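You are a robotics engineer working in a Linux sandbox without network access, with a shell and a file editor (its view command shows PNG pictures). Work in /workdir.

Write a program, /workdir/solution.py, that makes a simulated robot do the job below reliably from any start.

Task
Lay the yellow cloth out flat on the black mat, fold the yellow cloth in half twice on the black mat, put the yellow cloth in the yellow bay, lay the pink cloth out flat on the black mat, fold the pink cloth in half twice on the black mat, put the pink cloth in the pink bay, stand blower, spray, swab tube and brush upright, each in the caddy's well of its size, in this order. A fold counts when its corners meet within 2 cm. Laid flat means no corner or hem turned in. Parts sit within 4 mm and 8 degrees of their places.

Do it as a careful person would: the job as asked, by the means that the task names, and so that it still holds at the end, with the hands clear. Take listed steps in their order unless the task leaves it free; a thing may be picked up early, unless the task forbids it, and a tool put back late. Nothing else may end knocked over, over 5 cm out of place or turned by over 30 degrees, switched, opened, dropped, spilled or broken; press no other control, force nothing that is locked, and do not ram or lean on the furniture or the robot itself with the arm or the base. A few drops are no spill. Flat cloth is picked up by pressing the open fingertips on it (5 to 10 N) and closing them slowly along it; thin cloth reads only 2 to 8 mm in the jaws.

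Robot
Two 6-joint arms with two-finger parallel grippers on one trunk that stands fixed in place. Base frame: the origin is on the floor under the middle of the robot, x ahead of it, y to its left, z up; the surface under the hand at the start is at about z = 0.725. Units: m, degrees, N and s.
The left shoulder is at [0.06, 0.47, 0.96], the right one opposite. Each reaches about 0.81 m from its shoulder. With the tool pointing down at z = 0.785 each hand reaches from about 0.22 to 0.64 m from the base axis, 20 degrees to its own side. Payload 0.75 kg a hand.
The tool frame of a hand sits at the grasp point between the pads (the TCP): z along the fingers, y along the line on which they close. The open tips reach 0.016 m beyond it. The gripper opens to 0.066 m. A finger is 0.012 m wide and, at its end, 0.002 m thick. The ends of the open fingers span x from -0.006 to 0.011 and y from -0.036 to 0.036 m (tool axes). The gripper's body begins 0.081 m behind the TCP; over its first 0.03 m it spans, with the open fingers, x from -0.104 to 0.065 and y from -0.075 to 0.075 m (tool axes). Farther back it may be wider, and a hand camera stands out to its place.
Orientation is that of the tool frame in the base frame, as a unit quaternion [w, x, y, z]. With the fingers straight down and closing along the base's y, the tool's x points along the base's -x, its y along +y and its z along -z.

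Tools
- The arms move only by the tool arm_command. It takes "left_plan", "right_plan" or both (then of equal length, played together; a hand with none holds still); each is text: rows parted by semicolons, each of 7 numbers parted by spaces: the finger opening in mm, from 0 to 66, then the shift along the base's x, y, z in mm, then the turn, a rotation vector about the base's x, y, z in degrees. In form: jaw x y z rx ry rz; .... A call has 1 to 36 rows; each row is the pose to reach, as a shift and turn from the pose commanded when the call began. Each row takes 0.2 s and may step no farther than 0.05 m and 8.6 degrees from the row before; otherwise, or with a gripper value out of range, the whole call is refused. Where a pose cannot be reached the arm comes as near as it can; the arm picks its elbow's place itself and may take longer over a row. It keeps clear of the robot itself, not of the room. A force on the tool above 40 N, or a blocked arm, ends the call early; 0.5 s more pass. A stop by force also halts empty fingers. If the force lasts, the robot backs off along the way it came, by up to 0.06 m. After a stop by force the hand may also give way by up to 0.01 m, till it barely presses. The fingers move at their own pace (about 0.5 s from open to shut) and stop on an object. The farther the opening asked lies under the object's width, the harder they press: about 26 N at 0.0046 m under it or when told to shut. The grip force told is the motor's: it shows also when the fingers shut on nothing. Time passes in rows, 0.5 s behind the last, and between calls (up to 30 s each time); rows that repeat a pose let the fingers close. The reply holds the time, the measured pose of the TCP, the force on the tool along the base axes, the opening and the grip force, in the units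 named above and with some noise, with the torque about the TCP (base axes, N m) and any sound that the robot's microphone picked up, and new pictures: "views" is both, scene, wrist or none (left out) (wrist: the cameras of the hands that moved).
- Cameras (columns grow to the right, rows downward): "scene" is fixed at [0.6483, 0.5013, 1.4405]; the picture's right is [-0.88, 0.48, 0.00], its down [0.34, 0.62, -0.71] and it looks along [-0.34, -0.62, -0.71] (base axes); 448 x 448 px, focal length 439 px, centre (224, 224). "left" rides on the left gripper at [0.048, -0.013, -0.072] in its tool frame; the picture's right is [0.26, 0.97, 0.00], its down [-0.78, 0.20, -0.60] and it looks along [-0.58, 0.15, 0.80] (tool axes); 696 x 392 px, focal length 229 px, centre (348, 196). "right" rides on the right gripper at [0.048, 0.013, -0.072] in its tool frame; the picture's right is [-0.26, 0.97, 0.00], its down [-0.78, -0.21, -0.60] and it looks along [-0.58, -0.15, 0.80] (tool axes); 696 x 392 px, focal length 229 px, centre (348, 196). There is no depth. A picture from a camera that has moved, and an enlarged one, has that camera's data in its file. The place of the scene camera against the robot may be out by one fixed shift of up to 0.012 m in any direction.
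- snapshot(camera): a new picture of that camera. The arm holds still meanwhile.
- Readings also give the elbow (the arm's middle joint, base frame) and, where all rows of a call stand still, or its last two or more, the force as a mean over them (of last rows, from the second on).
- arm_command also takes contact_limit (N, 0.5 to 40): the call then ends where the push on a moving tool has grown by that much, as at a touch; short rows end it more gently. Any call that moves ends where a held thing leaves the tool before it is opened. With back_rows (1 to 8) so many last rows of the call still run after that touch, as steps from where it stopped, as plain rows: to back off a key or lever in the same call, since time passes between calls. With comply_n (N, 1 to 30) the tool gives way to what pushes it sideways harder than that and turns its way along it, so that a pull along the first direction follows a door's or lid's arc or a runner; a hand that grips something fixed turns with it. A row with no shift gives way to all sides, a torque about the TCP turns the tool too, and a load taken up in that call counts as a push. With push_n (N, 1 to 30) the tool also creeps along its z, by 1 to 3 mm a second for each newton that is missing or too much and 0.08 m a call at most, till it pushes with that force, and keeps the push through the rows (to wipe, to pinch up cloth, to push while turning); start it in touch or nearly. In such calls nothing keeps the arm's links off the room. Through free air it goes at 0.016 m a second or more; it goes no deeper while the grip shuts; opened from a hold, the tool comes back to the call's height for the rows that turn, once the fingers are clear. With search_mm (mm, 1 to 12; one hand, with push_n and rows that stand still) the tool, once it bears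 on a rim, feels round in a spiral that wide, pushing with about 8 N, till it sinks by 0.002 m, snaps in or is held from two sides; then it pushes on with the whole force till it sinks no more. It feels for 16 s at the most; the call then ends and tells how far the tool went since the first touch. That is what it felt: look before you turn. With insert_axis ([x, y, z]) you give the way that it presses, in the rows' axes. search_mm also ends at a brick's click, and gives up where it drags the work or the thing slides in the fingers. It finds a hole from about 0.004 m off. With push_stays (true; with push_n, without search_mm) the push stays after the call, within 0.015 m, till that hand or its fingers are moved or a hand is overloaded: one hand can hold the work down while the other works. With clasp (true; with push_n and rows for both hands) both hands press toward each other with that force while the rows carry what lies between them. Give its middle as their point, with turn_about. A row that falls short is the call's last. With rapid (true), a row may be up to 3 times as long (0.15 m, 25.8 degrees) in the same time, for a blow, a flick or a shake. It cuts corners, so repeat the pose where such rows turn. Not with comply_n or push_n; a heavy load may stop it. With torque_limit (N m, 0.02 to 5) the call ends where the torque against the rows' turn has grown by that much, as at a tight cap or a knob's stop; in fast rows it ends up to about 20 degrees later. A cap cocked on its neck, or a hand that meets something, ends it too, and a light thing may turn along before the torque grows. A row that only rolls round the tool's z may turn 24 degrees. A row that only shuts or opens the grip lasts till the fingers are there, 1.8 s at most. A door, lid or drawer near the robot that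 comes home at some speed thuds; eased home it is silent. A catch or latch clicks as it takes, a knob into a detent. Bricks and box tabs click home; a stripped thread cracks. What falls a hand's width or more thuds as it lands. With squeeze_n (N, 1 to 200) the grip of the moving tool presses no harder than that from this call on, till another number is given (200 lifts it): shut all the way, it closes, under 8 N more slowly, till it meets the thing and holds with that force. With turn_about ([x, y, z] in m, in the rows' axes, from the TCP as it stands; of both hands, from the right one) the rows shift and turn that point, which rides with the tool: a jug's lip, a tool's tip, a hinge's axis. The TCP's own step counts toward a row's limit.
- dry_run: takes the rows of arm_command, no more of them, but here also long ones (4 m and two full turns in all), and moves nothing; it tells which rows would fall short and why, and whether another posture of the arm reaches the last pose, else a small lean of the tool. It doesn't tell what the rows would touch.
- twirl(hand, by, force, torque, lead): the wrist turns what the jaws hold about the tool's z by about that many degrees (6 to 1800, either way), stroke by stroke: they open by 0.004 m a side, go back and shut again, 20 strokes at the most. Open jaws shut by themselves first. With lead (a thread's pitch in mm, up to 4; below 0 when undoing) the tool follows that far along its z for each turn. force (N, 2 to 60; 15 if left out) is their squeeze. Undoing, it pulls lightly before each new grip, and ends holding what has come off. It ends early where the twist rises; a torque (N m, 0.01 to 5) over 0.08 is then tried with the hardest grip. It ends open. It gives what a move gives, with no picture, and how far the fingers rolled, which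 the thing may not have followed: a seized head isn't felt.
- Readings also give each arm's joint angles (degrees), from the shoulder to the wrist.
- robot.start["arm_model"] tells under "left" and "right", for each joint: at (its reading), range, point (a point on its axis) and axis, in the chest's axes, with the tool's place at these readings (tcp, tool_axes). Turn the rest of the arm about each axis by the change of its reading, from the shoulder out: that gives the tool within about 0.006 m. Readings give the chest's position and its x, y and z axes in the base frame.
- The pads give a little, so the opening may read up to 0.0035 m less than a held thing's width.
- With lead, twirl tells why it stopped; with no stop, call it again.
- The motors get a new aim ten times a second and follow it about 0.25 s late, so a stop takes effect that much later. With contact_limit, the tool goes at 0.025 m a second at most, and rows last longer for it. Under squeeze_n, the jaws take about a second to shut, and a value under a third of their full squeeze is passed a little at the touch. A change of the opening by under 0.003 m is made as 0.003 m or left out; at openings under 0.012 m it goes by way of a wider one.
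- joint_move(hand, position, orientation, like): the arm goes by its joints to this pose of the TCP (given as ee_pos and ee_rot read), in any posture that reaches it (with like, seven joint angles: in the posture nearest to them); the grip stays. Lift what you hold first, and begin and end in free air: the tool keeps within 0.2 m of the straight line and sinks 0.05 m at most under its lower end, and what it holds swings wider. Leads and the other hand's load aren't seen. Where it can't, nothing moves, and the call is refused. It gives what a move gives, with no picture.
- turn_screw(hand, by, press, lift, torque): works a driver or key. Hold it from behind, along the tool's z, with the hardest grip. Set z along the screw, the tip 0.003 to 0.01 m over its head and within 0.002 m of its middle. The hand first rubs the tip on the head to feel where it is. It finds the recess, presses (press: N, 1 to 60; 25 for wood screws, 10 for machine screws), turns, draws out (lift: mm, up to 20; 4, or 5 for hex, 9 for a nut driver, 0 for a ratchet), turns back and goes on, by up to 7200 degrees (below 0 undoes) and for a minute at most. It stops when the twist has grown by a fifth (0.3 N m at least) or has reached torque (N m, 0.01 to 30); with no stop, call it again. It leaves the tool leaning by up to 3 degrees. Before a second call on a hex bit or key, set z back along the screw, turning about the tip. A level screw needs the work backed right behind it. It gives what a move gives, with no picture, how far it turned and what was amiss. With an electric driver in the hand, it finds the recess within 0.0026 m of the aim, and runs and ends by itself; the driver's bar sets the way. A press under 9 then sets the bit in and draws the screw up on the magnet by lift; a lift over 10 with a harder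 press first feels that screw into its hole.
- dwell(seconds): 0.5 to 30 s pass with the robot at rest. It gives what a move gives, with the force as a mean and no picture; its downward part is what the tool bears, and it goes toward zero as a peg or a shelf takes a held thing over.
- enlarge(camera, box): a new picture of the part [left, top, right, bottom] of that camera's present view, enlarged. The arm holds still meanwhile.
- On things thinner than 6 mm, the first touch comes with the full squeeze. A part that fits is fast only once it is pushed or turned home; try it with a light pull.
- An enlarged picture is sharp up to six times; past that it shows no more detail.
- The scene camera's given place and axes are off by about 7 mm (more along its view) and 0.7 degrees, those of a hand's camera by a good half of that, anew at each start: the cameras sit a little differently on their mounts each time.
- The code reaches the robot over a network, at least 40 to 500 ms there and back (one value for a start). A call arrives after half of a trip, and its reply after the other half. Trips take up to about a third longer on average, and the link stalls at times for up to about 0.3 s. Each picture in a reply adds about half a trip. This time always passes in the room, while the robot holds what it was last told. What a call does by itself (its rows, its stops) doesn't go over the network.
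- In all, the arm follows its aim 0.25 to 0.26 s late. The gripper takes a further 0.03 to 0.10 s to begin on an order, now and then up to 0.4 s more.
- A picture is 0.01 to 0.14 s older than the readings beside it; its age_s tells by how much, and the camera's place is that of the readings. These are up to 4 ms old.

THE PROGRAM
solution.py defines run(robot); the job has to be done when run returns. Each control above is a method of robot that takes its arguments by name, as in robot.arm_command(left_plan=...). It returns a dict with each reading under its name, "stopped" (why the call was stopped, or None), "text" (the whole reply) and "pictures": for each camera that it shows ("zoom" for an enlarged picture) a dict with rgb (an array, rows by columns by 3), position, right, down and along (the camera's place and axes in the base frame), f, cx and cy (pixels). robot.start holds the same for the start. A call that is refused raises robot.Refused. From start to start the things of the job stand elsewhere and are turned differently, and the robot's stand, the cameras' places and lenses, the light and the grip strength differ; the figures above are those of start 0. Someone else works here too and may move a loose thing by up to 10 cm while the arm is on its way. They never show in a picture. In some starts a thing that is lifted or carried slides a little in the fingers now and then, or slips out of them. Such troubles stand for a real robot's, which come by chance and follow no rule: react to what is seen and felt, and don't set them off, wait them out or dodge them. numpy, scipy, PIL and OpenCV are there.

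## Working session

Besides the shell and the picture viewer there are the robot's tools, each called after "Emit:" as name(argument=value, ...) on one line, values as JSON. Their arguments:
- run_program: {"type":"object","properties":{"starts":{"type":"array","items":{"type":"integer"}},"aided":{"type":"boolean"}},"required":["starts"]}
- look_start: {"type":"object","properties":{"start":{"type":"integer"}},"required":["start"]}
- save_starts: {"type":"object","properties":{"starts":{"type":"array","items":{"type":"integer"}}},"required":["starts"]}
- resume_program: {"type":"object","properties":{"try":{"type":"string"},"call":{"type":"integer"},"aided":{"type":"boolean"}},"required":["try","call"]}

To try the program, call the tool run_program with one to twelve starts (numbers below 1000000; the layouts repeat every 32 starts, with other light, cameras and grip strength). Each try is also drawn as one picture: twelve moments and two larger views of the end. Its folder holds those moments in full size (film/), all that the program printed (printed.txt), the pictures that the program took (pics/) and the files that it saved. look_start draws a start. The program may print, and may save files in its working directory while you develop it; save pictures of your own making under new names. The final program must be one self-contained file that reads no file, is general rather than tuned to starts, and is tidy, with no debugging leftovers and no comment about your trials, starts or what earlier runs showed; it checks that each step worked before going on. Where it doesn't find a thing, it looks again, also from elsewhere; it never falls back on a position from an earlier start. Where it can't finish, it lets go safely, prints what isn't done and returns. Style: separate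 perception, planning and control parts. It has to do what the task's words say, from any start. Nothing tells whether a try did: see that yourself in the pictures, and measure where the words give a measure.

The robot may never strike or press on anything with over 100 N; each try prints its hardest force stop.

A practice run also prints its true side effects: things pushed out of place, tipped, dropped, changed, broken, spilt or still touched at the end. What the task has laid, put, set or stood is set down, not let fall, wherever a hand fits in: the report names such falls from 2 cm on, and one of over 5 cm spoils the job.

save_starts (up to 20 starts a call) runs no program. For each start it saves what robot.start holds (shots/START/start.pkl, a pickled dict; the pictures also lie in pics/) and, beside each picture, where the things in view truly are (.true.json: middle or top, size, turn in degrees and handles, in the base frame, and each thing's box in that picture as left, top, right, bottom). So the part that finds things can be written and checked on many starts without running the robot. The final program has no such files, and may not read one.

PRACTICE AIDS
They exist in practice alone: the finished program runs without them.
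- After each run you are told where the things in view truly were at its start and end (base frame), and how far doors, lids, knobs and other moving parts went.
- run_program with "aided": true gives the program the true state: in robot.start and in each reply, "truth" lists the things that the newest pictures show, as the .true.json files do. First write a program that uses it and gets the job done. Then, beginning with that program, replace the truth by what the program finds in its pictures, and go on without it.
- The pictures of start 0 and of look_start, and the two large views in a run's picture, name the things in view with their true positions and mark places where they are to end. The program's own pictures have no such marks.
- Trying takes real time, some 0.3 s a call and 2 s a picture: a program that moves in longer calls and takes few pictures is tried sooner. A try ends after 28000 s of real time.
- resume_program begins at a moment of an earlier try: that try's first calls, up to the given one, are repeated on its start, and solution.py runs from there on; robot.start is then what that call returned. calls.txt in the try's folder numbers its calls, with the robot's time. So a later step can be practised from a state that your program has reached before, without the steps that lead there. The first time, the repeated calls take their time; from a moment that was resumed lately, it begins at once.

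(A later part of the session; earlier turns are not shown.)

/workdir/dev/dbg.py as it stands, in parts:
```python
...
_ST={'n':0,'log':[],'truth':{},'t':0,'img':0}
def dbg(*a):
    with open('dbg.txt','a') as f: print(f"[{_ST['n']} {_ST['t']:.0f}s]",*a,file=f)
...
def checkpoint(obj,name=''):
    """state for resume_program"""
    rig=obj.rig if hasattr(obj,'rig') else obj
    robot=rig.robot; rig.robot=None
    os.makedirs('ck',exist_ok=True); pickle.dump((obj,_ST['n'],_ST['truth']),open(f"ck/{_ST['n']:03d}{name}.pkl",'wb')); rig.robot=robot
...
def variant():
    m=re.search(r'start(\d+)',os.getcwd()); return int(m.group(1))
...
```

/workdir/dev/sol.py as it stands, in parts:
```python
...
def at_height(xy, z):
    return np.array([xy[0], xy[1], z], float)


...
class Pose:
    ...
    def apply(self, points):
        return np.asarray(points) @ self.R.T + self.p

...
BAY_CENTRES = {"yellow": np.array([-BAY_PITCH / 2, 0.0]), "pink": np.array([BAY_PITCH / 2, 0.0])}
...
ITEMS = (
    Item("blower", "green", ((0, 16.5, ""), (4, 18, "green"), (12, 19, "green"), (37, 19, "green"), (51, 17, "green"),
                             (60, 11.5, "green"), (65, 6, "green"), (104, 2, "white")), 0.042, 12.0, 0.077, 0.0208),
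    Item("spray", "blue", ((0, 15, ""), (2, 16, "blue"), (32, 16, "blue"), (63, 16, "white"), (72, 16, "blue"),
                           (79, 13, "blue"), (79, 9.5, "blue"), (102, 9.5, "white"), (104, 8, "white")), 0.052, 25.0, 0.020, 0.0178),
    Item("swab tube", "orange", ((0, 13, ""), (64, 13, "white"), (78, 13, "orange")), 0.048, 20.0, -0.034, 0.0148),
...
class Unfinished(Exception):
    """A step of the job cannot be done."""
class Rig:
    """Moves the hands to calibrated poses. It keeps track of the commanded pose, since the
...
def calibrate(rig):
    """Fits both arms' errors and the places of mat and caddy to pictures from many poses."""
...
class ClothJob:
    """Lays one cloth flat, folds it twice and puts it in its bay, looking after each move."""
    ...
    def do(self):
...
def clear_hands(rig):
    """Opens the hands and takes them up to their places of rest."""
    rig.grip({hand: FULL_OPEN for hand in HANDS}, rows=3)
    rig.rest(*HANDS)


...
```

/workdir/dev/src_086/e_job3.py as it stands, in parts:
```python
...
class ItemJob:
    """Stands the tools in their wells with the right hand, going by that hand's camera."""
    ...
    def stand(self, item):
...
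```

```bash
cd /workdir && cat dev/par.py dev/build.py && cat > dev/x46.py <<'E'
def run(robot):
    rig=Rig(robot); items=ItemJob(rig); calibrate(rig)
    find=ClothJob.find
    def timed(s,cover=0.16):
        if _ST['t']>LIMIT and cover==0.16: raise Unfinished('time')
        return find(s,cover)
    ClothJob.find=timed
    for colour in ('yellow','pink'):
        job=ClothJob(rig,colour)
        if variant()%2: job.bay=job.table.caddy.apply(at_height(BAY_CENTRES[job.other_colour],0.0))[:2]
        try: job.do()
        except Unfinished as e: dbg('UNFINISHED',e); break
    checkpoint(items,'items')
    for item in ITEMS:
        try: items.stand(item)
        except Unfinished as e: dbg('UNFINISHED',e); break
    clear_hands(rig)
LIMIT=1300
E
sed -n 1,221p src/e_job3.py
```

```text
"""par.py xN.py 'A=..; B=..' : build with extra parameter line"""
import sys,subprocess
open('/workdir/dev/_x.py','w').write(open('/workdir/dev/'+sys.argv[1]).read()+'\n'+sys.argv[2]+'\n')
subprocess.run(['python3','/workdir/dev/build.py','/workdir/dev/_x.py'])
"""build.py [exp file]: dev build keeps #dbg lines; 'final' strips them"""
import sys,glob,re
src=''.join(open(f).read() for f in sorted(glob.glob('/workdir/src/*.py')))
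mode=sys.argv[1] if len(sys.argv)>1 else 'dev'
if mode=='final':
    out='\n'.join(l for l in src.split('\n') if not l.rstrip().endswith('#dbg'))
    open('/workdir/solution.py','w').write(out)
else:
    out=src+'\n\n'+open('/workdir/dev/dbg.py').read()
    open('/workdir/dev/sol.py','w').write(out)
    if mode=='lib': sys.exit()
    if mode!='dev': out+='\n\n'+open(mode).read()
    out+='\n\nrun=wrap_run(run)\n'
    open('/workdir/solution.py','w').write(out)


# --------------------------------------------------------------------------------------
# The job: the cleaning tools
# --------------------------------------------------------------------------------------
class ItemJob:
    """Stands the tools in their wells with the right hand, going by that hand's camera."""

    HAND = "right"
    SPOTS = [(-0.13, -0.17), (0.03, -0.17), (0.19, -0.14)]
    FARTHER_SPOTS = [(-0.05, -0.26), (0.12, -0.26), (0.2, 0.02), (0.08, 0.03), (-0.1, 0.03), (-0.1, 0.22), (0.1, 0.22)]

    def __init__(self, rig):
        self.rig, self.arm = rig, rig.kinematics[self.HAND]
        self.standing, self.seated, self.well = {}, [], None

    @property
    def loose(self):
        return [item for item in ITEMS if item not in self.seated]

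    def others(self, item):
        return {other: pose for other, pose in self.standing.items() if other is not item}

    def survey(self, wanted):
        """Looks for all the items that are not yet in their wells. Gives whether the wanted one
        and its well were found."""
        rig, caddy = self.rig, self.rig.calibration.place("caddy")
        items, wells = {}, []
        for count, spot in enumerate(self.SPOTS + self.FARTHER_SPOTS):
            if count >= len(self.SPOTS) and len(items) == len(self.loose) and wells:
                break
            rig.face(self.HAND, caddy.apply([*spot, 0.0])[:2], 0.1, (0.3, 0.34))
            view = rig.look(self.HAND)
            dsave("items", (view, dict(_ST["truth"])))  #dbg
            for item in self.loose:
                pose, match = ItemFinder(view, item).standing()
                merit = match - norm(pose.p[:2] - view.pose.p[:2]) if match > 0.6 else -1.0
                if merit > items.get(item, (-1.0,))[0]:
                    items[item] = (merit, pose)
            well, clearness = find_well(view, wanted, caddy.apply([wanted.well_x, WELL_ROW, 0.0]), 0.12)
            wells += [(clearness, well)] * (clearness > 0.42)
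        self.standing.update({item: pose for item, (_, pose) in items.items()})
        self.well = max(wells, key=lambda entry: entry[0])[1] if wells else None
        dbg("survey", count, {i.name: (round(m, 2), item_error(rig, i, p)) for i, (m, p) in items.items()}, [(round(c, 2), mm(w - caddy.apply([wanted.well_x, WELL_ROW, 0.0])[:2])) for c, w in wells])  #dbg
        return wanted in items and bool(wells)

    def close_view(self, item, *poses):
        """An enlarged view that shows the item at these poses."""
        points = np.concatenate([pose.apply(item.circles(8)).reshape(-1, 3) for pose in poses])
        return self.rig.look_at(self.HAND, np.concatenate([points + shift for shift in 0.008 * np.concatenate([np.eye(3), -np.eye(3)])]))

    def reach_for(self, item):
        """Brings the open fingers round the item, looking on the way whether all still stands
        where it stood. Gives the holds for taking it up and setting it down, or None."""
        rig, hand = self.rig, self.HAND
        holds = plan_holds(self.arm, item, self.standing[item].p, self.well, self.others(item))
        if holds is None:
            raise Unfinished(f"the {item.name} is out of reach")
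        dbg("holds", item.name, [(round(h.yaw), h.lean, round(h.opening)) for h in holds])  #dbg
        hover = holds[0].at(self.standing[item].p).shifted(0.075 * UP)
        if rig.travel({hand: hover}, over=ITEM_TOP + 0.025, jaws={hand: holds[0].opening}, pause=2):
            return None
        view = rig.look(hand)
        pose, match = ItemFinder(view, item).standing_near(self.standing[item].p, 0.012)
        seen = {other: ItemFinder(view, other).standing() for other in self.loose if other is not item}
        dimg("hover", outlined(view, item, pose)); dsave("hover", (view, self.standing[item], dict(_ST["truth"])))  #dbg
        dbg("hover", round(match, 2), mm(pose.p - self.standing[item].p), {i.name: (round(f, 2), p and item_error(rig, i, p)) for i, (p, f) in seen.items()})  #dbg
        if match < 0.6 or any(sure > 0.75 and (other not in self.standing or norm(place.p - self.standing[other].p) > 0.015)
                               for other, (place, sure) in seen.items()):
            return None
        self.standing[item] = pose
        rig.follow({hand: holds[0].at(pose.p).shifted(0.075 * UP)}, pause=1)
        rig.settle([hand], 0.002, 2)
        if rig.follow({hand: holds[0].at(pose.p)}, speed=0.08, pause=1):
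            return None
        rig.settle([hand], 0.0015, 3)
        return holds

    def take(self, item, hold):
        """Shuts the fingers on the item. Gives its pose in the tool's frame, or None."""
        rig, hand = self.rig, self.HAND
        for _ in range(2):
            view = self.close_view(item, self.standing[item])
            pose, match = ItemFinder(view, item).standing_near(self.standing[item].p, 0.006)
            off = hold.at(pose.p).p - rig.pose(hand).p
            dimg("round", outlined(view, item, pose)); dsave("round", (view, self.standing[item], dict(_ST["truth"])))  #dbg
            dbg("round", round(match, 2), mm(off), item_error(rig, item, pose))  #dbg
            if match < 0.5 or norm(off) > 0.012:
                return None
            self.standing[item] = pose
            if norm(off[:2]) < 0.0025:
                break
            rig.follow({hand: hold.at(pose.p)}, pause=1)
            rig.settle([hand], 0.0015, 2)
        in_tool = rig.pose(hand).inverse() @ pose
        rig.grip({hand: 2000 * item.radii.max() + 4}, rows=2)
        rig.grip({hand: 0.0}, squeeze_n=item.squeeze)
        rig.grip({hand: 0.0}, rows=2)
        state(rig, [hand], "shut")  #dbg
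        in_tool.p[1] -= in_tool.apply(item.grip_height * UP)[1]
        return in_tool if self.holds(item) else None

    def holds(self, item):
        return abs(self.rig.width(self.HAND) - 2 * item.radii.max() + 0.002) < 0.007

    def sight(self, item, in_tool):
        """Looks past the held item at its well. Gives the item's pose in the tool's frame, or None."""
        tool = self.rig.pose(self.HAND)
        view = self.close_view(item, tool @ in_tool, upright(self.well, CADDY_TOP - 0.01))
        pose, match = ItemFinder(view, item).held_near(tool @ in_tool, tool)
        well, clearness = find_well(view, item, self.well, 0.012, view.free(2) & ~Figure(view, item, pose).mask(view.rgb.shape, margin=2))
        dimg("over", outlined(view, item, pose, well)); dsave("over", (view, tool @ in_tool, self.well, dict(_ST["truth"])))  #dbg
        dbg("over", "match %.2f clear %.2f" % (match, clearness), "slid", mm(pose.p - (tool @ in_tool).p), "tilt", np.round(57.3 * pose.R[:2, 2], 1), "well", mm(well - self.well), "off", mm(pose.p - at_height(well, CADDY_TOP)), item_truth(item))  #dbg
        if match < 0.72:
            return None
        self.well = well if clearness > 0.13 else self.well
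        return tool.inverse() @ pose

    def pose_for(self, in_tool, foot):
        """The tool's pose that has the held item stand at a place, set upright if it leans much."""
        held = self.rig.pose(self.HAND) @ in_tool
        lean = np.cross(held.R[:, 2], UP)
        return Pose(foot, turn(lean * (norm(lean) > np.radians(4))) @ held.R) @ in_tool.inverse()

    def home_in(self, in_tool):
        """Brings the item's foot just over the well's rim. Each try comes the same way, so that
        the joints' friction holds the hand back alike and can be trimmed away."""
        rig, hand = self.rig, self.HAND
        goal = self.pose_for(in_tool, at_height(self.well, CADDY_TOP + 0.005))
        for _ in range(5):
            rig.follow({hand: [run_up(self.arm, goal), goal]}, speed=0.04, pause=2)
            miss = (goal @ in_tool).p - (rig.pose(hand) @ in_tool).p
            dbg("home", mm(miss), np.round(57.3 * rig.miss(hand)[3:], 1))  #dbg
            if norm(miss[:2]) < 0.0008 and abs(miss[2]) < 0.003:
                break
            rig.trim[hand][:3] += 0.85 * miss

    def lower(self, in_tool):
        """Lowers the aligned item into its well. Gives whether it went in."""
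        rig, hand = self.rig, self.HAND
        foot = (rig.pose(hand) @ in_tool).p[2]
        depth = min(foot - WELL_FLOOR, rig.pose(hand).tip[2] - CADDY_TOP - 0.003)
        entry = foot - CADDY_TOP + 0.008
        for step, slack in ((entry, 0.004), (depth - entry, 0.008)):
            stop = rig.shift({hand: -step * UP}, speed=0.03, pause=2)
            dbg("lower", mm(step), "miss", mm(rig.miss(hand)[:3]), rig.force(hand).round(1), mm(rig.width(hand)))  #dbg
            if stop or rig.miss(hand)[2] < -slack:
                return False
        return True

    def insert(self, item, in_tool):
        """Sights, aligns and lowers the item, which hangs over its well. Gives whether it went in."""
        rig, hand = self.rig, self.HAND
        for attempt in range(4):
            if attempt:
                aside = at_height(0.012 * direction(120 * attempt), 0.0)
                rig.shift({hand: (SIGHTING_HEIGHT - (rig.aim[hand] @ in_tool).p[2]) * UP}, speed=0.05)
                rig.shift({hand: at_height(self.well - (rig.aim[hand] @ in_tool).p[:2], 0.0) + aside}, speed=0.05, pause=2)
            if not self.holds(item):
                return False
            seen = self.sight(item, in_tool)
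            if seen:
                in_tool = seen
                self.home_in(in_tool)
                dbg("homed", item_truth(item))  #dbg
                if self.lower(in_tool) and self.holds(item):
                    return True
        return False

    def release(self, opening):
        rig, hand = self.rig, self.HAND
        rig.grip({hand: min(1000 * rig.width(hand), FULL_OPEN)})
        rig.grip({hand: max(opening, rig.jaw[hand])}, rows=3)
        rig.follow({hand: within_reach(self.arm, rig.aim[hand].shifted(0.075 * UP))}, speed=0.08, pause=1)

    def put_back(self, item, hold, path):
        """Takes the item back the way it came and sets it down where it stood."""
        rig, hand = self.rig, self.HAND
        dbg("PUT BACK")  #dbg
        if self.holds(item):
            rig.shift({hand: max(0.0, path[-1].p[2] - rig.aim[hand].p[2]) * UP}, speed=0.05)
            rig.follow({hand: path[::-1]}, speed=0.12)
            rig.follow({hand: hold.at(self.standing[item].p)}, speed=0.05, pause=1, contact_limit=12)
        self.release(hold.opening)

    def is_seated(self, item):
        """Whether the item stands on the floor of its well."""
        top = item.above(CADDY_TOP - WELL_FLOOR)
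        for attempt in range(2):
            if attempt:
                self.rig.face(self.HAND, self.well, 0.05, (0.24, 0.28))
            view = self.close_view(item, upright(self.well, WELL_FLOOR))
            (pose, match), (_, on_rim) = (ItemFinder(view, top).standing_near(self.well, 0.004, z) for z in (WELL_FLOOR, CADDY_TOP))
            dimg("seated", outlined(view, top, pose)); dsave("seated", (view, self.well, dict(_ST["truth"])))  #dbg
            dbg("seated", round(match, 2), round(on_rim, 2), mm(pose.p[:2] - self.well), item_truth(item))  #dbg
            if match > max(0.55, on_rim):
                return True
        return False

    def stand(self, item):
        rig, hand = self.rig, self.HAND
        for _ in range(6):
            holds = self.survey(item) and self.reach_for(item)
            in_tool = holds and self.take(item, holds[0])
            path = in_tool and carrying_path(self.arm, *holds, self.standing[item].p, at_height(self.well, 0.0), self.others(item))
            if not path:
                dbg("NOT TAKEN")  #dbg
                self.release(holds[0].opening if holds else 0.0)
                continue
            rig.follow({hand: path[:1]}, speed=0.08)
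            stop = rig.follow({hand: path[1:]}, speed=0.12, pause=2)
            state(rig, [hand], "carried %s at %.3f" % (stop, path[0].p[2] - item.grip_height))  #dbg
            if stop or not self.insert(item, in_tool):
                self.put_back(item, holds[0], path)
                continue
            self.release(holds[1].opening)
            if self.is_seated(item):
                self.seated.append(item)
                self.standing[item] = upright(self.well, WELL_FLOOR)
                return
        raise Unfinished(f"the {item.name} could not be stood in its well")
```

```bash
cd /workdir && python3 dev/par.py x46.py 'LIMIT=1300' && python3 -c "import ast;ast.parse(open('solution.py').read())" && python3 -m pyflakes solution.py 2>/dev/null | head; cp -r src dev/src_087
```

```text
(no output)
```

Emit:
run_program(starts=[1204,1205,1206,1207,1208,1209,1210,1211,1212,1213,1214,1215], aided=true)

```text
start 1204: the program ran to its end; ended at 1510 s after 820 calls; force stops 0; side effects: none; picture: runs/087_start1204/film.png
truly, at the start (base frame, m): yellow cloth middle [0.483, 0.14, 0.74], its own corners [[0.381, 0.099, 0.726], [0.451, 0.147, 0.726], [0.557, 0.076, 0.727], [0.478, 0.23, 0.727]], 29% lying open; black mat top [0.45, -0.1, 0.727], turned -90.0 degrees; yellow bay top [0.396, -0.37, 0.729], turned -90.0 degrees; pink cloth middle [0.42, 0.264, 0.741], its own corners [[0.429, 0.337, 0.726], [0.504, 0.282, 0.726], [0.403, 0.32, 0.729], [0.329, 0.294, 0.726]], 27% lying open; pink bay top [0.564, -0.37, 0.729], turned -90.0 degrees; air blower middle [0.332, -0.515, 0.777], turned -90.0 degrees; screen spray middle [0.401, -0.566, 0.777], turned -149.0 degrees; swab tube middle [0.315, -0.572, 0.764], turned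 38.0 degrees; dusting brush middle [0.615, -0.562, 0.769], turned -103.0 degrees; cleaning caddy middle [0.48, -0.395, 0.739], turned -90.0 degrees
truly, at the end (base frame, m): yellow cloth middle [0.468, -0.059, 0.731], its own corners [[0.591, -0.012, 0.728], [0.392, 0.034, 0.728], [0.333, -0.165, 0.735], [0.553, -0.187, 0.74]], 77% lying open; black mat top [0.45, -0.1, 0.727], turned -90.0 degrees; yellow bay top [0.396, -0.37, 0.729], turned -90.0 degrees; pink cloth middle [0.42, 0.264, 0.74], its own corners [[0.429, 0.337, 0.726], [0.511, 0.279, 0.726], [0.403, 0.32, 0.73], [0.329, 0.294, 0.726]], 27% lying open; pink bay top [0.564, -0.37, 0.729], turned -90.0 degrees; air blower middle [0.559, -0.481, 0.781], turned -126.0 degrees; screen spray middle [0.5, -0.481, 0.781], turned -134.0 degrees; swab tube middle [0.447, -0.482, 0.768], turned 58.0 degrees; dusting brush middle [0.395, -0.481, 0.773], turned -96.0 degrees; array drive middle [0.365, 0.473, 0.783], turned -90.0 degrees; array drive middle [0.365, 0.501, 0.783], turned -90.0 degrees; array drive middle [0.365, 0.529, 0.783], turned -90.0 degrees; array drive middle [0.365, 0.557, 0.783], turned -90.0 degrees; drive rack middle [0.365, 0.515, 0.74], turned -90.0 degrees; controller card middle [0.518, 0.538, 0.76], turned -90.0 degrees; cooling fan middle [0.562, 0.461, 0.763], turned -90.0 degrees

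start 1205: the program ran to its end; ended at 1480 s after 885 calls; force stops 1, the hardest at 40 N; side effects: none; picture: runs/087_start1205/film.png
truly, at the start (base frame, m): yellow cloth middle [0.433, 0.09, 0.74], its own corners [[0.331, 0.049, 0.726], [0.401, 0.097, 0.726], [0.507, 0.026, 0.727], [0.428, 0.18, 0.727]], 29% lying open; black mat top [0.4, -0.15, 0.727], turned -90.0 degrees; yellow bay top [0.346, -0.42, 0.729], turned -90.0 degrees; pink cloth middle [0.37, 0.214, 0.741], its own corners [[0.379, 0.287, 0.726], [0.454, 0.232, 0.726], [0.353, 0.27, 0.729], [0.279, 0.244, 0.726]], 27% lying open; pink bay top [0.514, -0.42, 0.729], turned -90.0 degrees; air blower middle [0.339, -0.609, 0.777], turned -25.0 degrees; screen spray middle [0.419, -0.604, 0.777], turned -114.0 degrees; swab tube middle [0.274, -0.607, 0.764], turned -178.0 degrees; dusting brush middle [0.547, -0.617, 0.769], turned -76.0 degrees; cleaning caddy middle [0.43, -0.445, 0.739], turned -90.0 degrees
truly, at the end (base frame, m): yellow cloth middle [0.415, -0.069, 0.735], its own corners [[0.394, -0.094, 0.73], [0.448, -0.208, 0.73], [0.384, -0.01, 0.728], [0.392, 0.037, 0.738]], 51% lying open; black mat top [0.4, -0.15, 0.727], turned -90.0 degrees; yellow bay top [0.346, -0.42, 0.729], turned -90.0 degrees; pink cloth middle [0.372, 0.211, 0.738], its own corners [[0.379, 0.287, 0.726], [0.465, 0.231, 0.729], [0.353, 0.266, 0.731], [0.278, 0.234, 0.726]], 31% lying open; pink bay top [0.514, -0.42, 0.729], turned -90.0 degrees; air blower middle [0.508, -0.531, 0.781], turned -27.0 degrees; screen spray middle [0.45, -0.532, 0.781], turned -103.0 degrees; swab tube middle [0.396, -0.531, 0.768], turned -142.0 degrees; dusting brush middle [0.346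, -0.532, 0.773], turned -70.0 degrees; array drive middle [0.315, 0.507, 0.783], turned -90.0 degrees; array drive middle [0.315, 0.479, 0.783], turned -90.0 degrees; array drive middle [0.315, 0.451, 0.783], turned -90.0 degrees; array drive middle [0.315, 0.423, 0.783], turned -90.0 degrees; controller card middle [0.468, 0.488, 0.76], turned -90.0 degrees; memory module middle [0.434, 0.491, 0.748], turned -90.0 degrees; memory module middle [0.434, 0.409, 0.748], turned -90.0 degrees

start 1206: the program ran to its end; ended at 1496 s after 890 calls; force stops 0; side effects: none; picture: runs/087_start1206/film.png
truly, at the start (base frame, m): yellow cloth middle [0.483, 0.14, 0.74], its own corners [[0.381, 0.099, 0.726], [0.451, 0.147, 0.726], [0.557, 0.076, 0.727], [0.478, 0.23, 0.727]], 29% lying open; black mat top [0.45, -0.1, 0.727], turned -90.0 degrees; yellow bay top [0.396, -0.37, 0.729], turned -90.0 degrees; pink cloth middle [0.42, 0.264, 0.741], its own corners [[0.429, 0.337, 0.726], [0.504, 0.282, 0.726], [0.403, 0.32, 0.729], [0.329, 0.294, 0.726]], 27% lying open; pink bay top [0.564, -0.37, 0.729], turned -90.0 degrees; air blower middle [0.361, -0.557, 0.777], turned -25.0 degrees; screen spray middle [0.619, -0.565, 0.777], turned 17.0 degrees; swab tube middle [0.445, -0.58, 0.764], turned 89.0 degrees; dusting brush middle [0.495, -0.547, 0.769], turned -111.0 degrees; cleaning caddy middle [0.48, -0.395, 0.739], turned -90.0 degrees
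truly, at the end (base frame, m): yellow cloth middle [0.489, -0.079, 0.732], its own corners [[0.457, 0.038, 0.728], [0.457, -0.207, 0.739], [0.442, -0.188, 0.728], [0.455, 0.054, 0.738]], 47% lying open; black mat top [0.45, -0.1, 0.727], turned -90.0 degrees; yellow bay top [0.396, -0.37, 0.729], turned -90.0 degrees; pink cloth middle [0.42, 0.264, 0.741], its own corners [[0.429, 0.337, 0.726], [0.504, 0.282, 0.726], [0.403, 0.32, 0.729], [0.329, 0.294, 0.726]], 27% lying open; pink bay top [0.564, -0.37, 0.729], turned -90.0 degrees; air blower middle [0.557, -0.482, 0.781], turned -9.0 degrees; screen spray middle [0.501, -0.481, 0.781], turned 25.0 degrees; swab tube middle [0.446, -0.482, 0.768], turned 88.0 degrees; dusting brush middle [0.396, -0.482, 0.773], turned 168.0 degrees; array drive middle [0.365, 0.473, 0.783], turned -90.0 degrees; array drive middle [0.365, 0.501, 0.783], turned -90.0 degrees; array drive middle [0.365, 0.529, 0.783], turned -90.0 degrees; array drive middle [0.365, 0.557, 0.783], turned -90.0 degrees; memory module middle [0.484, 0.459, 0.748], turned -90.0 degrees; drive rack middle [0.365, 0.515, 0.74], turned -90.0 degrees; controller card middle [0.518, 0.538, 0.76], turned -90.0 degrees

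start 1207: the program ran to its end; ended at 1472 s after 893 calls; force stops 0; side effects: none; picture: runs/087_start1207/film.png
truly, at the start (base frame, m): yellow cloth middle [0.483, 0.14, 0.74], its own corners [[0.381, 0.099, 0.726], [0.451, 0.147, 0.726], [0.557, 0.076, 0.727], [0.478, 0.23, 0.727]], 29% lying open; black mat top [0.45, -0.1, 0.727], turned -90.0 degrees; yellow bay top [0.396, -0.37, 0.729], turned -90.0 degrees; pink cloth middle [0.42, 0.264, 0.741], its own corners [[0.429, 0.337, 0.726], [0.504, 0.282, 0.726], [0.403, 0.32, 0.729], [0.329, 0.294, 0.726]], 27% lying open; pink bay top [0.564, -0.37, 0.729], turned -90.0 degrees; air blower middle [0.317, -0.554, 0.777], turned -20.0 degrees; screen spray middle [0.398, -0.578, 0.777], turned 0.0 degrees; swab tube middle [0.465, -0.599, 0.764], turned -38.0 degrees; dusting brush middle [0.542, -0.559, 0.769], turned -81.0 degrees; cleaning caddy middle [0.48, -0.395, 0.739], turned -90.0 degrees
truly, at the end (base frame, m): yellow cloth middle [0.446, -0.084, 0.731], its own corners [[0.569, 0.038, 0.733], [0.556, -0.203, 0.742], [0.346, -0.209, 0.733], [0.36, 0.04, 0.728]], 86% lying open; black mat top [0.45, -0.1, 0.727], turned -90.0 degrees; yellow bay top [0.396, -0.37, 0.729], turned -90.0 degrees; pink cloth middle [0.42, 0.264, 0.741], its own corners [[0.429, 0.337, 0.726], [0.504, 0.282, 0.726], [0.403, 0.32, 0.729], [0.329, 0.294, 0.726]], 27% lying open; pink bay top [0.564, -0.37, 0.729], turned -90.0 degrees; air blower middle [0.557, -0.481, 0.781], turned -1.0 degrees; screen spray middle [0.5, -0.482, 0.781], turned 16.0 degrees; swab tube middle [0.446, -0.481, 0.768], turned -22.0 degrees; dusting brush middle [0.395, -0.481, 0.773], turned -72.0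 degrees; array drive middle [0.365, 0.501, 0.783], turned -90.0 degrees; array drive middle [0.365, 0.473, 0.783], turned -90.0 degrees; array drive middle [0.365, 0.529, 0.783], turned -90.0 degrees; array drive middle [0.365, 0.557, 0.783], turned -90.0 degrees; drive rack middle [0.365, 0.515, 0.74], turned -90.0 degrees; memory module middle [0.484, 0.459, 0.748], turned -90.0 degrees; controller card middle [0.518, 0.538, 0.76], turned -90.0 degrees

start 1208: the program ran to its end; ended at 1489 s after 886 calls; force stops 0; side effects: none; picture: runs/087_start1208/film.png
truly, at the start (base frame, m): yellow cloth middle [0.483, 0.14, 0.74], its own corners [[0.381, 0.099, 0.726], [0.451, 0.147, 0.726], [0.557, 0.076, 0.727], [0.478, 0.23, 0.727]], 29% lying open; black mat top [0.45, -0.1, 0.727], turned -90.0 degrees; yellow bay top [0.396, -0.37, 0.729], turned -90.0 degrees; pink cloth middle [0.42, 0.264, 0.741], its own corners [[0.429, 0.337, 0.726], [0.504, 0.282, 0.726], [0.403, 0.32, 0.729], [0.329, 0.294, 0.726]], 27% lying open; pink bay top [0.564, -0.37, 0.729], turned -90.0 degrees; air blower middle [0.734, -0.514, 0.777], turned 102.0 degrees; screen spray middle [0.416, -0.556, 0.777], turned -119.0 degrees; swab tube middle [0.326, -0.593, 0.764], turned -63.0 degrees; dusting brush middle [0.556, -0.551, 0.769], turned -80.0 degrees; cleaning caddy middle [0.48, -0.395, 0.739], turned -90.0 degrees
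truly, at the end (base frame, m): yellow cloth middle [0.393, -0.367, 0.734], its own corners [[0.446, -0.298, 0.734], [0.424, -0.306, 0.733], [0.444, -0.304, 0.742], [0.449, -0.308, 0.735]], 26% lying open; black mat top [0.45, -0.1, 0.727], turned -90.0 degrees; yellow bay top [0.396, -0.37, 0.729], turned -90.0 degrees; pink cloth middle [0.491, -0.006, 0.732], its own corners [[0.55, 0.041, 0.731], [0.547, 0.041, 0.729], [0.554, 0.057, 0.734], [0.556, 0.065, 0.728]], 29% lying open; pink bay top [0.564, -0.37, 0.729], turned -90.0 degrees; air blower middle [0.557, -0.481, 0.781], turned 59.0 degrees; screen spray middle [0.499, -0.482, 0.781], turned -106.0 degrees; swab tube middle [0.445, -0.481, 0.768], turned -40.0 degrees; dusting brush middle [0.396, -0.481, 0.773], turned -81.0 degrees; cleaning caddy middle [0.48, -0.395, 0.739], turned -90.0 degrees

start 1209: the program ran to its end; ended at 1676 s after 867 calls; force stops 0; side effects: kit swabs on the floor; picture: runs/087_start1209/film.png
truly, at the start (base frame, m): yellow cloth middle [0.433, 0.09, 0.74], its own corners [[0.331, 0.049, 0.726], [0.401, 0.097, 0.726], [0.507, 0.026, 0.727], [0.428, 0.18, 0.727]], 29% lying open; black mat top [0.4, -0.15, 0.727], turned -90.0 degrees; yellow bay top [0.346, -0.42, 0.729], turned -90.0 degrees; pink cloth middle [0.37, 0.214, 0.741], its own corners [[0.379, 0.287, 0.726], [0.454, 0.232, 0.726], [0.353, 0.27, 0.729], [0.279, 0.244, 0.726]], 27% lying open; pink bay top [0.514, -0.42, 0.729], turned -90.0 degrees; air blower middle [0.379, -0.613, 0.777], turned -175.0 degrees; screen spray middle [0.282, -0.6, 0.777], turned -171.0 degrees; swab tube middle [0.545, -0.667, 0.764], turned -171.0 degrees; dusting brush middle [0.53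, -0.607, 0.769], turned -101.0 degrees
truly, at the end (base frame, m): yellow cloth middle [0.415, -0.124, 0.73], its own corners [[0.542, -0.248, 0.734], [0.298, -0.247, 0.741], [0.295, 0.0, 0.732], [0.536, -0.012, 0.731]], 93% lying open; black mat top [0.4, -0.15, 0.727], turned -90.0 degrees; yellow bay top [0.346, -0.42, 0.729], turned -90.0 degrees; pink cloth middle [0.37, 0.214, 0.741], its own corners [[0.379, 0.287, 0.726], [0.458, 0.231, 0.726], [0.354, 0.273, 0.729], [0.279, 0.244, 0.726]], 27% lying open; pink bay top [0.514, -0.42, 0.729], turned -90.0 degrees; air blower middle [0.507, -0.531, 0.781], turned -143.0 degrees; screen spray middle [0.449, -0.532, 0.781], turned -149.0 degrees; swab tube middle [0.552, -1.018, 0.013], turned -65.0 degrees; dusting brush middle [0.53, -0.607, 0.769], turned -101.0 degrees; cleaning caddy middle [0.43, -0.446, 0.739], turned -90.0 degrees

start 1210: the program ran to its end; ended at 1506 s after 827 calls; force stops 0; side effects: none; picture: runs/087_start1210/film.png
truly, at the start (base frame, m): yellow cloth middle [0.433, 0.14, 0.74], its own corners [[0.331, 0.099, 0.726], [0.401, 0.147, 0.726], [0.507, 0.076, 0.727], [0.428, 0.23, 0.727]], 29% lying open; black mat top [0.4, -0.1, 0.727], turned -90.0 degrees; yellow bay top [0.346, -0.37, 0.729], turned -90.0 degrees; pink cloth middle [0.37, 0.263, 0.741], its own corners [[0.379, 0.337, 0.726], [0.454, 0.282, 0.726], [0.353, 0.32, 0.729], [0.279, 0.294, 0.726]], 27% lying open; pink bay top [0.514, -0.37, 0.729], turned -90.0 degrees; air blower middle [0.312, -0.579, 0.777], turned 167.0 degrees; screen spray middle [0.654, -0.439, 0.777], turned 162.0 degrees; swab tube middle [0.257, -0.563, 0.764], turned -165.0 degrees; dusting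 brush middle [0.362, -0.581, 0.769], turned -86.0 degrees; cleaning caddy middle [0.43, -0.396, 0.739], turned -90.0 degrees
truly, at the end (base frame, m): yellow cloth middle [0.42, -0.081, 0.73], its own corners [[0.302, -0.21, 0.728], [0.295, 0.034, 0.732], [0.531, 0.047, 0.742], [0.539, -0.207, 0.74]], 95% lying open; black mat top [0.4, -0.1, 0.727], turned -90.0 degrees; yellow bay top [0.346, -0.37, 0.729], turned -90.0 degrees; pink cloth middle [0.37, 0.263, 0.741], its own corners [[0.379, 0.337, 0.726], [0.454, 0.282, 0.726], [0.353, 0.32, 0.729], [0.279, 0.294, 0.726]], 27% lying open; pink bay top [0.514, -0.37, 0.729], turned -90.0 degrees; air blower middle [0.507, -0.481, 0.781], turned 174.0 degrees; screen spray middle [0.45, -0.482, 0.781], turned 157.0 degrees; swab tube middle [0.396, -0.482, 0.768], turned -142.0 degrees; dusting brush middle [0.346, -0.482, 0.773], turned -67.0 degrees; cleaning caddy middle [0.43, -0.396, 0.739], turned -90.0 degrees

start 1211: the program ran to its end; ended at 1488 s after 887 calls; force stops 0; side effects: none; picture: runs/087_start1211/film.png
truly, at the start (base frame, m): yellow cloth middle [0.483, 0.14, 0.74], its own corners [[0.381, 0.099, 0.726], [0.451, 0.147, 0.726], [0.557, 0.076, 0.727], [0.478, 0.23, 0.727]], 29% lying open; black mat top [0.45, -0.1, 0.727], turned -90.0 degrees; yellow bay top [0.396, -0.37, 0.729], turned -90.0 degrees; pink cloth middle [0.42, 0.264, 0.741], its own corners [[0.429, 0.337, 0.726], [0.504, 0.282, 0.726], [0.403, 0.32, 0.729], [0.329, 0.294, 0.726]], 27% lying open; pink bay top [0.564, -0.37, 0.729], turned -90.0 degrees; air blower middle [0.349, -0.538, 0.777], turned -106.0 degrees; screen spray middle [0.615, -0.543, 0.777], turned -96.0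 degrees; swab tube middle [0.438, -0.6, 0.764], turned 103.0 degrees; dusting brush middle [0.531, -0.583, 0.769], turned -92.0 degrees; cleaning caddy middle [0.48, -0.395, 0.739], turned -90.0 degrees
truly, at the end (base frame, m): yellow cloth middle [0.549, -0.018, 0.731], its own corners [[0.412, 0.052, 0.751], [0.638, 0.116, 0.726], [0.575, -0.091, 0.731], [0.512, -0.151, 0.736]], 73% lying open; black mat top [0.45, -0.1, 0.727], turned -90.0 degrees; yellow bay top [0.396, -0.37, 0.729], turned -90.0 degrees; pink cloth middle [0.42, 0.263, 0.74], its own corners [[0.428, 0.337, 0.726], [0.504, 0.282, 0.726], [0.402, 0.319, 0.729], [0.328, 0.285, 0.726]], 28% lying open; pink bay top [0.564, -0.37, 0.729], turned -90.0 degrees; air blower middle [0.558, -0.481, 0.781], turned -109.0 degrees; screen spray middle [0.5, -0.481, 0.781], turned -89.0 degrees; swab tube middle [0.446, -0.481, 0.768], turned 120.0 degrees; dusting brush middle [0.396, -0.481, 0.773], turned -80.0 degrees; cleaning caddy middle [0.48, -0.396, 0.739], turned -90.0 degrees

start 1212: the program ran to its end; ended at 1544 s after 849 calls; force stops 0; side effects: none; picture: runs/087_start1212/film.png
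truly, at the start (base frame, m): yellow cloth middle [0.483, 0.14, 0.74], its own corners [[0.381, 0.099, 0.726], [0.451, 0.147, 0.726], [0.557, 0.076, 0.727], [0.478, 0.23, 0.727]], 29% lying open; black mat top [0.45, -0.1, 0.727], turned -90.0 degrees; yellow bay top [0.396, -0.37, 0.729], turned -90.0 degrees; pink cloth middle [0.42, 0.264, 0.741], its own corners [[0.429, 0.337, 0.726], [0.504, 0.282, 0.726], [0.403, 0.32, 0.729], [0.329, 0.294, 0.726]], 27% lying open; pink bay top [0.564, -0.37, 0.729], turned -90.0 degrees; air blower middle [0.356, -0.563, 0.777], turned -52.0 degrees; screen spray middle [0.432, -0.567, 0.777], turned -119.0 degrees; swab tube middle [0.59, -0.552, 0.764], turned 88.0 degrees; dusting brush middle [0.652, -0.549, 0.769], turned -124.0 degrees
truly, at the end (base frame, m): yellow cloth middle [0.549, 0.009, 0.73], its own corners [[0.421, -0.107, 0.74], [0.63, -0.118, 0.739], [0.611, 0.109, 0.729], [0.445, 0.142, 0.726]], 81% lying open; black mat top [0.45, -0.1, 0.727], turned -90.0 degrees; yellow bay top [0.396, -0.37, 0.729], turned -90.0 degrees; pink cloth middle [0.419, 0.265, 0.741], its own corners [[0.429, 0.338, 0.726], [0.507, 0.282, 0.726], [0.405, 0.326, 0.729], [0.329, 0.294, 0.726]], 27% lying open; pink bay top [0.564, -0.37, 0.729], turned -90.0 degrees; air blower middle [0.45, -0.385, 0.746], turned 2.0 degrees; screen spray middle [0.432, -0.567, 0.777], turned -119.0 degrees; swab tube middle [0.59, -0.552, 0.764], turned 88.0 degrees; dusting brush middle [0.652, -0.549, 0.769], turned -124.0 degrees; array drive middle [0.365, 0.473, 0.783], turned -90.0 degrees; drive rack middle [0.365, 0.515, 0.74], turned -90.0 degrees; cleaning caddy middle [0.48, -0.395, 0.739], turned -90.0 degrees

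start 1213: the program ran to its end; ended at 1514 s after 819 calls; force stops 0; side effects: none; picture: runs/087_start1213/film.png
truly, at the start (base frame, m): yellow cloth middle [0.433, 0.09, 0.74], its own corners [[0.331, 0.049, 0.726], [0.401, 0.097, 0.726], [0.507, 0.026, 0.727], [0.428, 0.18, 0.727]], 29% lying open; black mat top [0.4, -0.15, 0.727], turned -90.0 degrees; yellow bay top [0.346, -0.42, 0.729], turned -90.0 degrees; pink cloth middle [0.37, 0.214, 0.741], its own corners [[0.379, 0.287, 0.726], [0.454, 0.232, 0.726], [0.353, 0.27, 0.729], [0.279, 0.244, 0.726]], 27% lying open; pink bay top [0.514, -0.42, 0.729], turned -90.0 degrees; air blower middle [0.282, -0.565, 0.777], turned -90.0 degrees; screen spray middle [0.383, -0.631, 0.777], turned 98.0 degrees; swab tube middle [0.304, -0.614, 0.764], turned -79.0 degrees; dusting brush middle [0.564, -0.601, 0.769], turned -81.0 degrees; cleaning caddy middle [0.43, -0.445, 0.739], turned -90.0 degrees
truly, at the end (base frame, m): yellow cloth middle [0.541, -0.025, 0.732], its own corners [[0.603, 0.082, 0.74], [0.547, -0.101, 0.739], [0.422, -0.14, 0.744], [0.457, 0.058, 0.726]], 62% lying open; yellow bay top [0.346, -0.42, 0.729], turned -90.0 degrees; pink cloth middle [0.37, 0.211, 0.74], its own corners [[0.379, 0.286, 0.726], [0.46, 0.231, 0.726], [0.354, 0.269, 0.73], [0.278, 0.235, 0.726]], 28% lying open; pink bay top [0.514, -0.42, 0.729], turned -90.0 degrees; air blower middle [0.508, -0.53, 0.781], turned -46.0 degrees; screen spray middle [0.45, -0.532, 0.781], turned 114.0 degrees; swab tube middle [0.396, -0.531, 0.768], turned -46.0 degrees; dusting brush middle [0.346, -0.532, 0.773], turned -92.0 degrees; array drive middle [0.315, 0.479, 0.783], turned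 -90.0 degrees; array drive middle [0.315, 0.507, 0.783], turned -90.0 degrees; array drive middle [0.315, 0.451, 0.783], turned -90.0 degrees; array drive middle [0.315, 0.423, 0.783], turned -90.0 degrees; controller card middle [0.468, 0.488, 0.76], turned -90.0 degrees; memory module middle [0.434, 0.491, 0.748], turned -90.0 degrees; memory module middle [0.434, 0.409, 0.748], turned -90.0 degrees; cooling fan middle [0.512, 0.489, 0.763], turned -90.0 degrees

start 1214: the program ran to its end; ended at 1501 s after 861 calls; force stops 0; side effects: none; picture: runs/087_start1214/film.png
truly, at the start (base frame, m): yellow cloth middle [0.483, 0.14, 0.74], its own corners [[0.381, 0.099, 0.726], [0.451, 0.147, 0.726], [0.557, 0.076, 0.727], [0.478, 0.23, 0.727]], 29% lying open; black mat top [0.45, -0.1, 0.727], turned -90.0 degrees; yellow bay top [0.396, -0.37, 0.729], turned -90.0 degrees; pink cloth middle [0.42, 0.263, 0.741], its own corners [[0.429, 0.337, 0.726], [0.504, 0.282, 0.726], [0.403, 0.32, 0.729], [0.329, 0.294, 0.726]], 27% lying open; pink bay top [0.564, -0.37, 0.729], turned -90.0 degrees; air blower middle [0.474, -0.567, 0.777], turned -111.0 degrees; screen spray middle [0.364, -0.559, 0.777], turned 29.0 degrees; swab tube middle [0.632, -0.584, 0.764], turned -65.0 degrees; dusting brush middle [0.577, -0.544, 0.769], turned -125.0 degrees
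truly, at the end (base frame, m): yellow cloth middle [0.432, -0.058, 0.738], its own corners [[0.451, 0.026, 0.728], [0.445, -0.079, 0.73], [0.452, -0.203, 0.728], [0.385, 0.022, 0.728]], 36% lying open; black mat top [0.45, -0.1, 0.727], turned -90.0 degrees; yellow bay top [0.396, -0.37, 0.729], turned -90.0 degrees; pink cloth middle [0.42, 0.263, 0.741], its own corners [[0.429, 0.337, 0.726], [0.507, 0.281, 0.726], [0.403, 0.32, 0.729], [0.329, 0.294, 0.726]], 27% lying open; pink bay top [0.564, -0.37, 0.729], turned -90.0 degrees; air blower middle [0.557, -0.482, 0.781], turned -129.0 degrees; screen spray middle [0.499, -0.482, 0.781], turned 44.0 degrees; swab tube middle [0.446, -0.482, 0.768], turned -56.0 degrees; dusting brush middle [0.395, -0.482, 0.773], turned -148.0 degrees; cleaning caddy middle [0.48, -0.396, 0.739], turned -90.0 degrees

start 1215: the program ran to its end; ended at 1533 s after 841 calls; force stops 0; side effects: none; picture: runs/087_start1215/film.png
truly, at the start (base frame, m): yellow cloth middle [0.483, 0.14, 0.74], its own corners [[0.381, 0.099, 0.726], [0.451, 0.147, 0.726], [0.557, 0.076, 0.727], [0.478, 0.23, 0.727]], 29% lying open; black mat top [0.45, -0.1, 0.727], turned -90.0 degrees; yellow bay top [0.396, -0.37, 0.729], turned -90.0 degrees; pink cloth middle [0.42, 0.263, 0.741], its own corners [[0.429, 0.337, 0.726], [0.504, 0.282, 0.726], [0.403, 0.32, 0.729], [0.329, 0.294, 0.726]], 27% lying open; pink bay top [0.564, -0.37, 0.729], turned -90.0 degrees; air blower middle [0.472, -0.577, 0.777], turned 167.0 degrees; screen spray middle [0.381, -0.57, 0.777], turned 168.0 degrees; swab tube middle [0.698, -0.529, 0.764], turned 138.0 degrees; dusting brush middle [0.583, -0.535, 0.769], turned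 -87.0 degrees; cleaning caddy middle [0.48, -0.396, 0.739], turned -90.0 degrees
truly, at the end (base frame, m): yellow cloth middle [0.597, -0.005, 0.732], its own corners [[0.649, 0.166, 0.734], [0.474, 0.007, 0.735], [0.642, -0.173, 0.735], [0.541, -0.023, 0.728]], 49% lying open; black mat top [0.45, -0.1, 0.727], turned -90.0 degrees; yellow bay top [0.396, -0.37, 0.729], turned -90.0 degrees; pink cloth middle [0.42, 0.263, 0.741], its own corners [[0.429, 0.337, 0.726], [0.504, 0.282, 0.726], [0.403, 0.32, 0.729], [0.329, 0.294, 0.726]], 27% lying open; pink bay top [0.564, -0.37, 0.729], turned -90.0 degrees; air blower middle [0.558, -0.48, 0.781], turned 166.0 degrees; screen spray middle [0.5, -0.481, 0.781], turned -176.0 degrees; swab tube middle [0.447, -0.481, 0.768], turned -159.0 degrees; dusting brush middle [0.396, -0.481, 0.773], turned 8.0 degrees; array drive middle [0.365, 0.501, 0.783], turned -90.0 degrees; array drive middle [0.365, 0.473, 0.783], turned -90.0 degrees; array drive middle [0.365, 0.529, 0.783], turned -90.0 degrees; array drive middle [0.365, 0.557, 0.783], turned -90.0 degrees; drive rack middle [0.365, 0.515, 0.74], turned -90.0 degrees; controller card middle [0.518, 0.538, 0.76], turned -90.0 degrees; cooling fan middle [0.562, 0.461, 0.763], turned -90.0 degrees
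```

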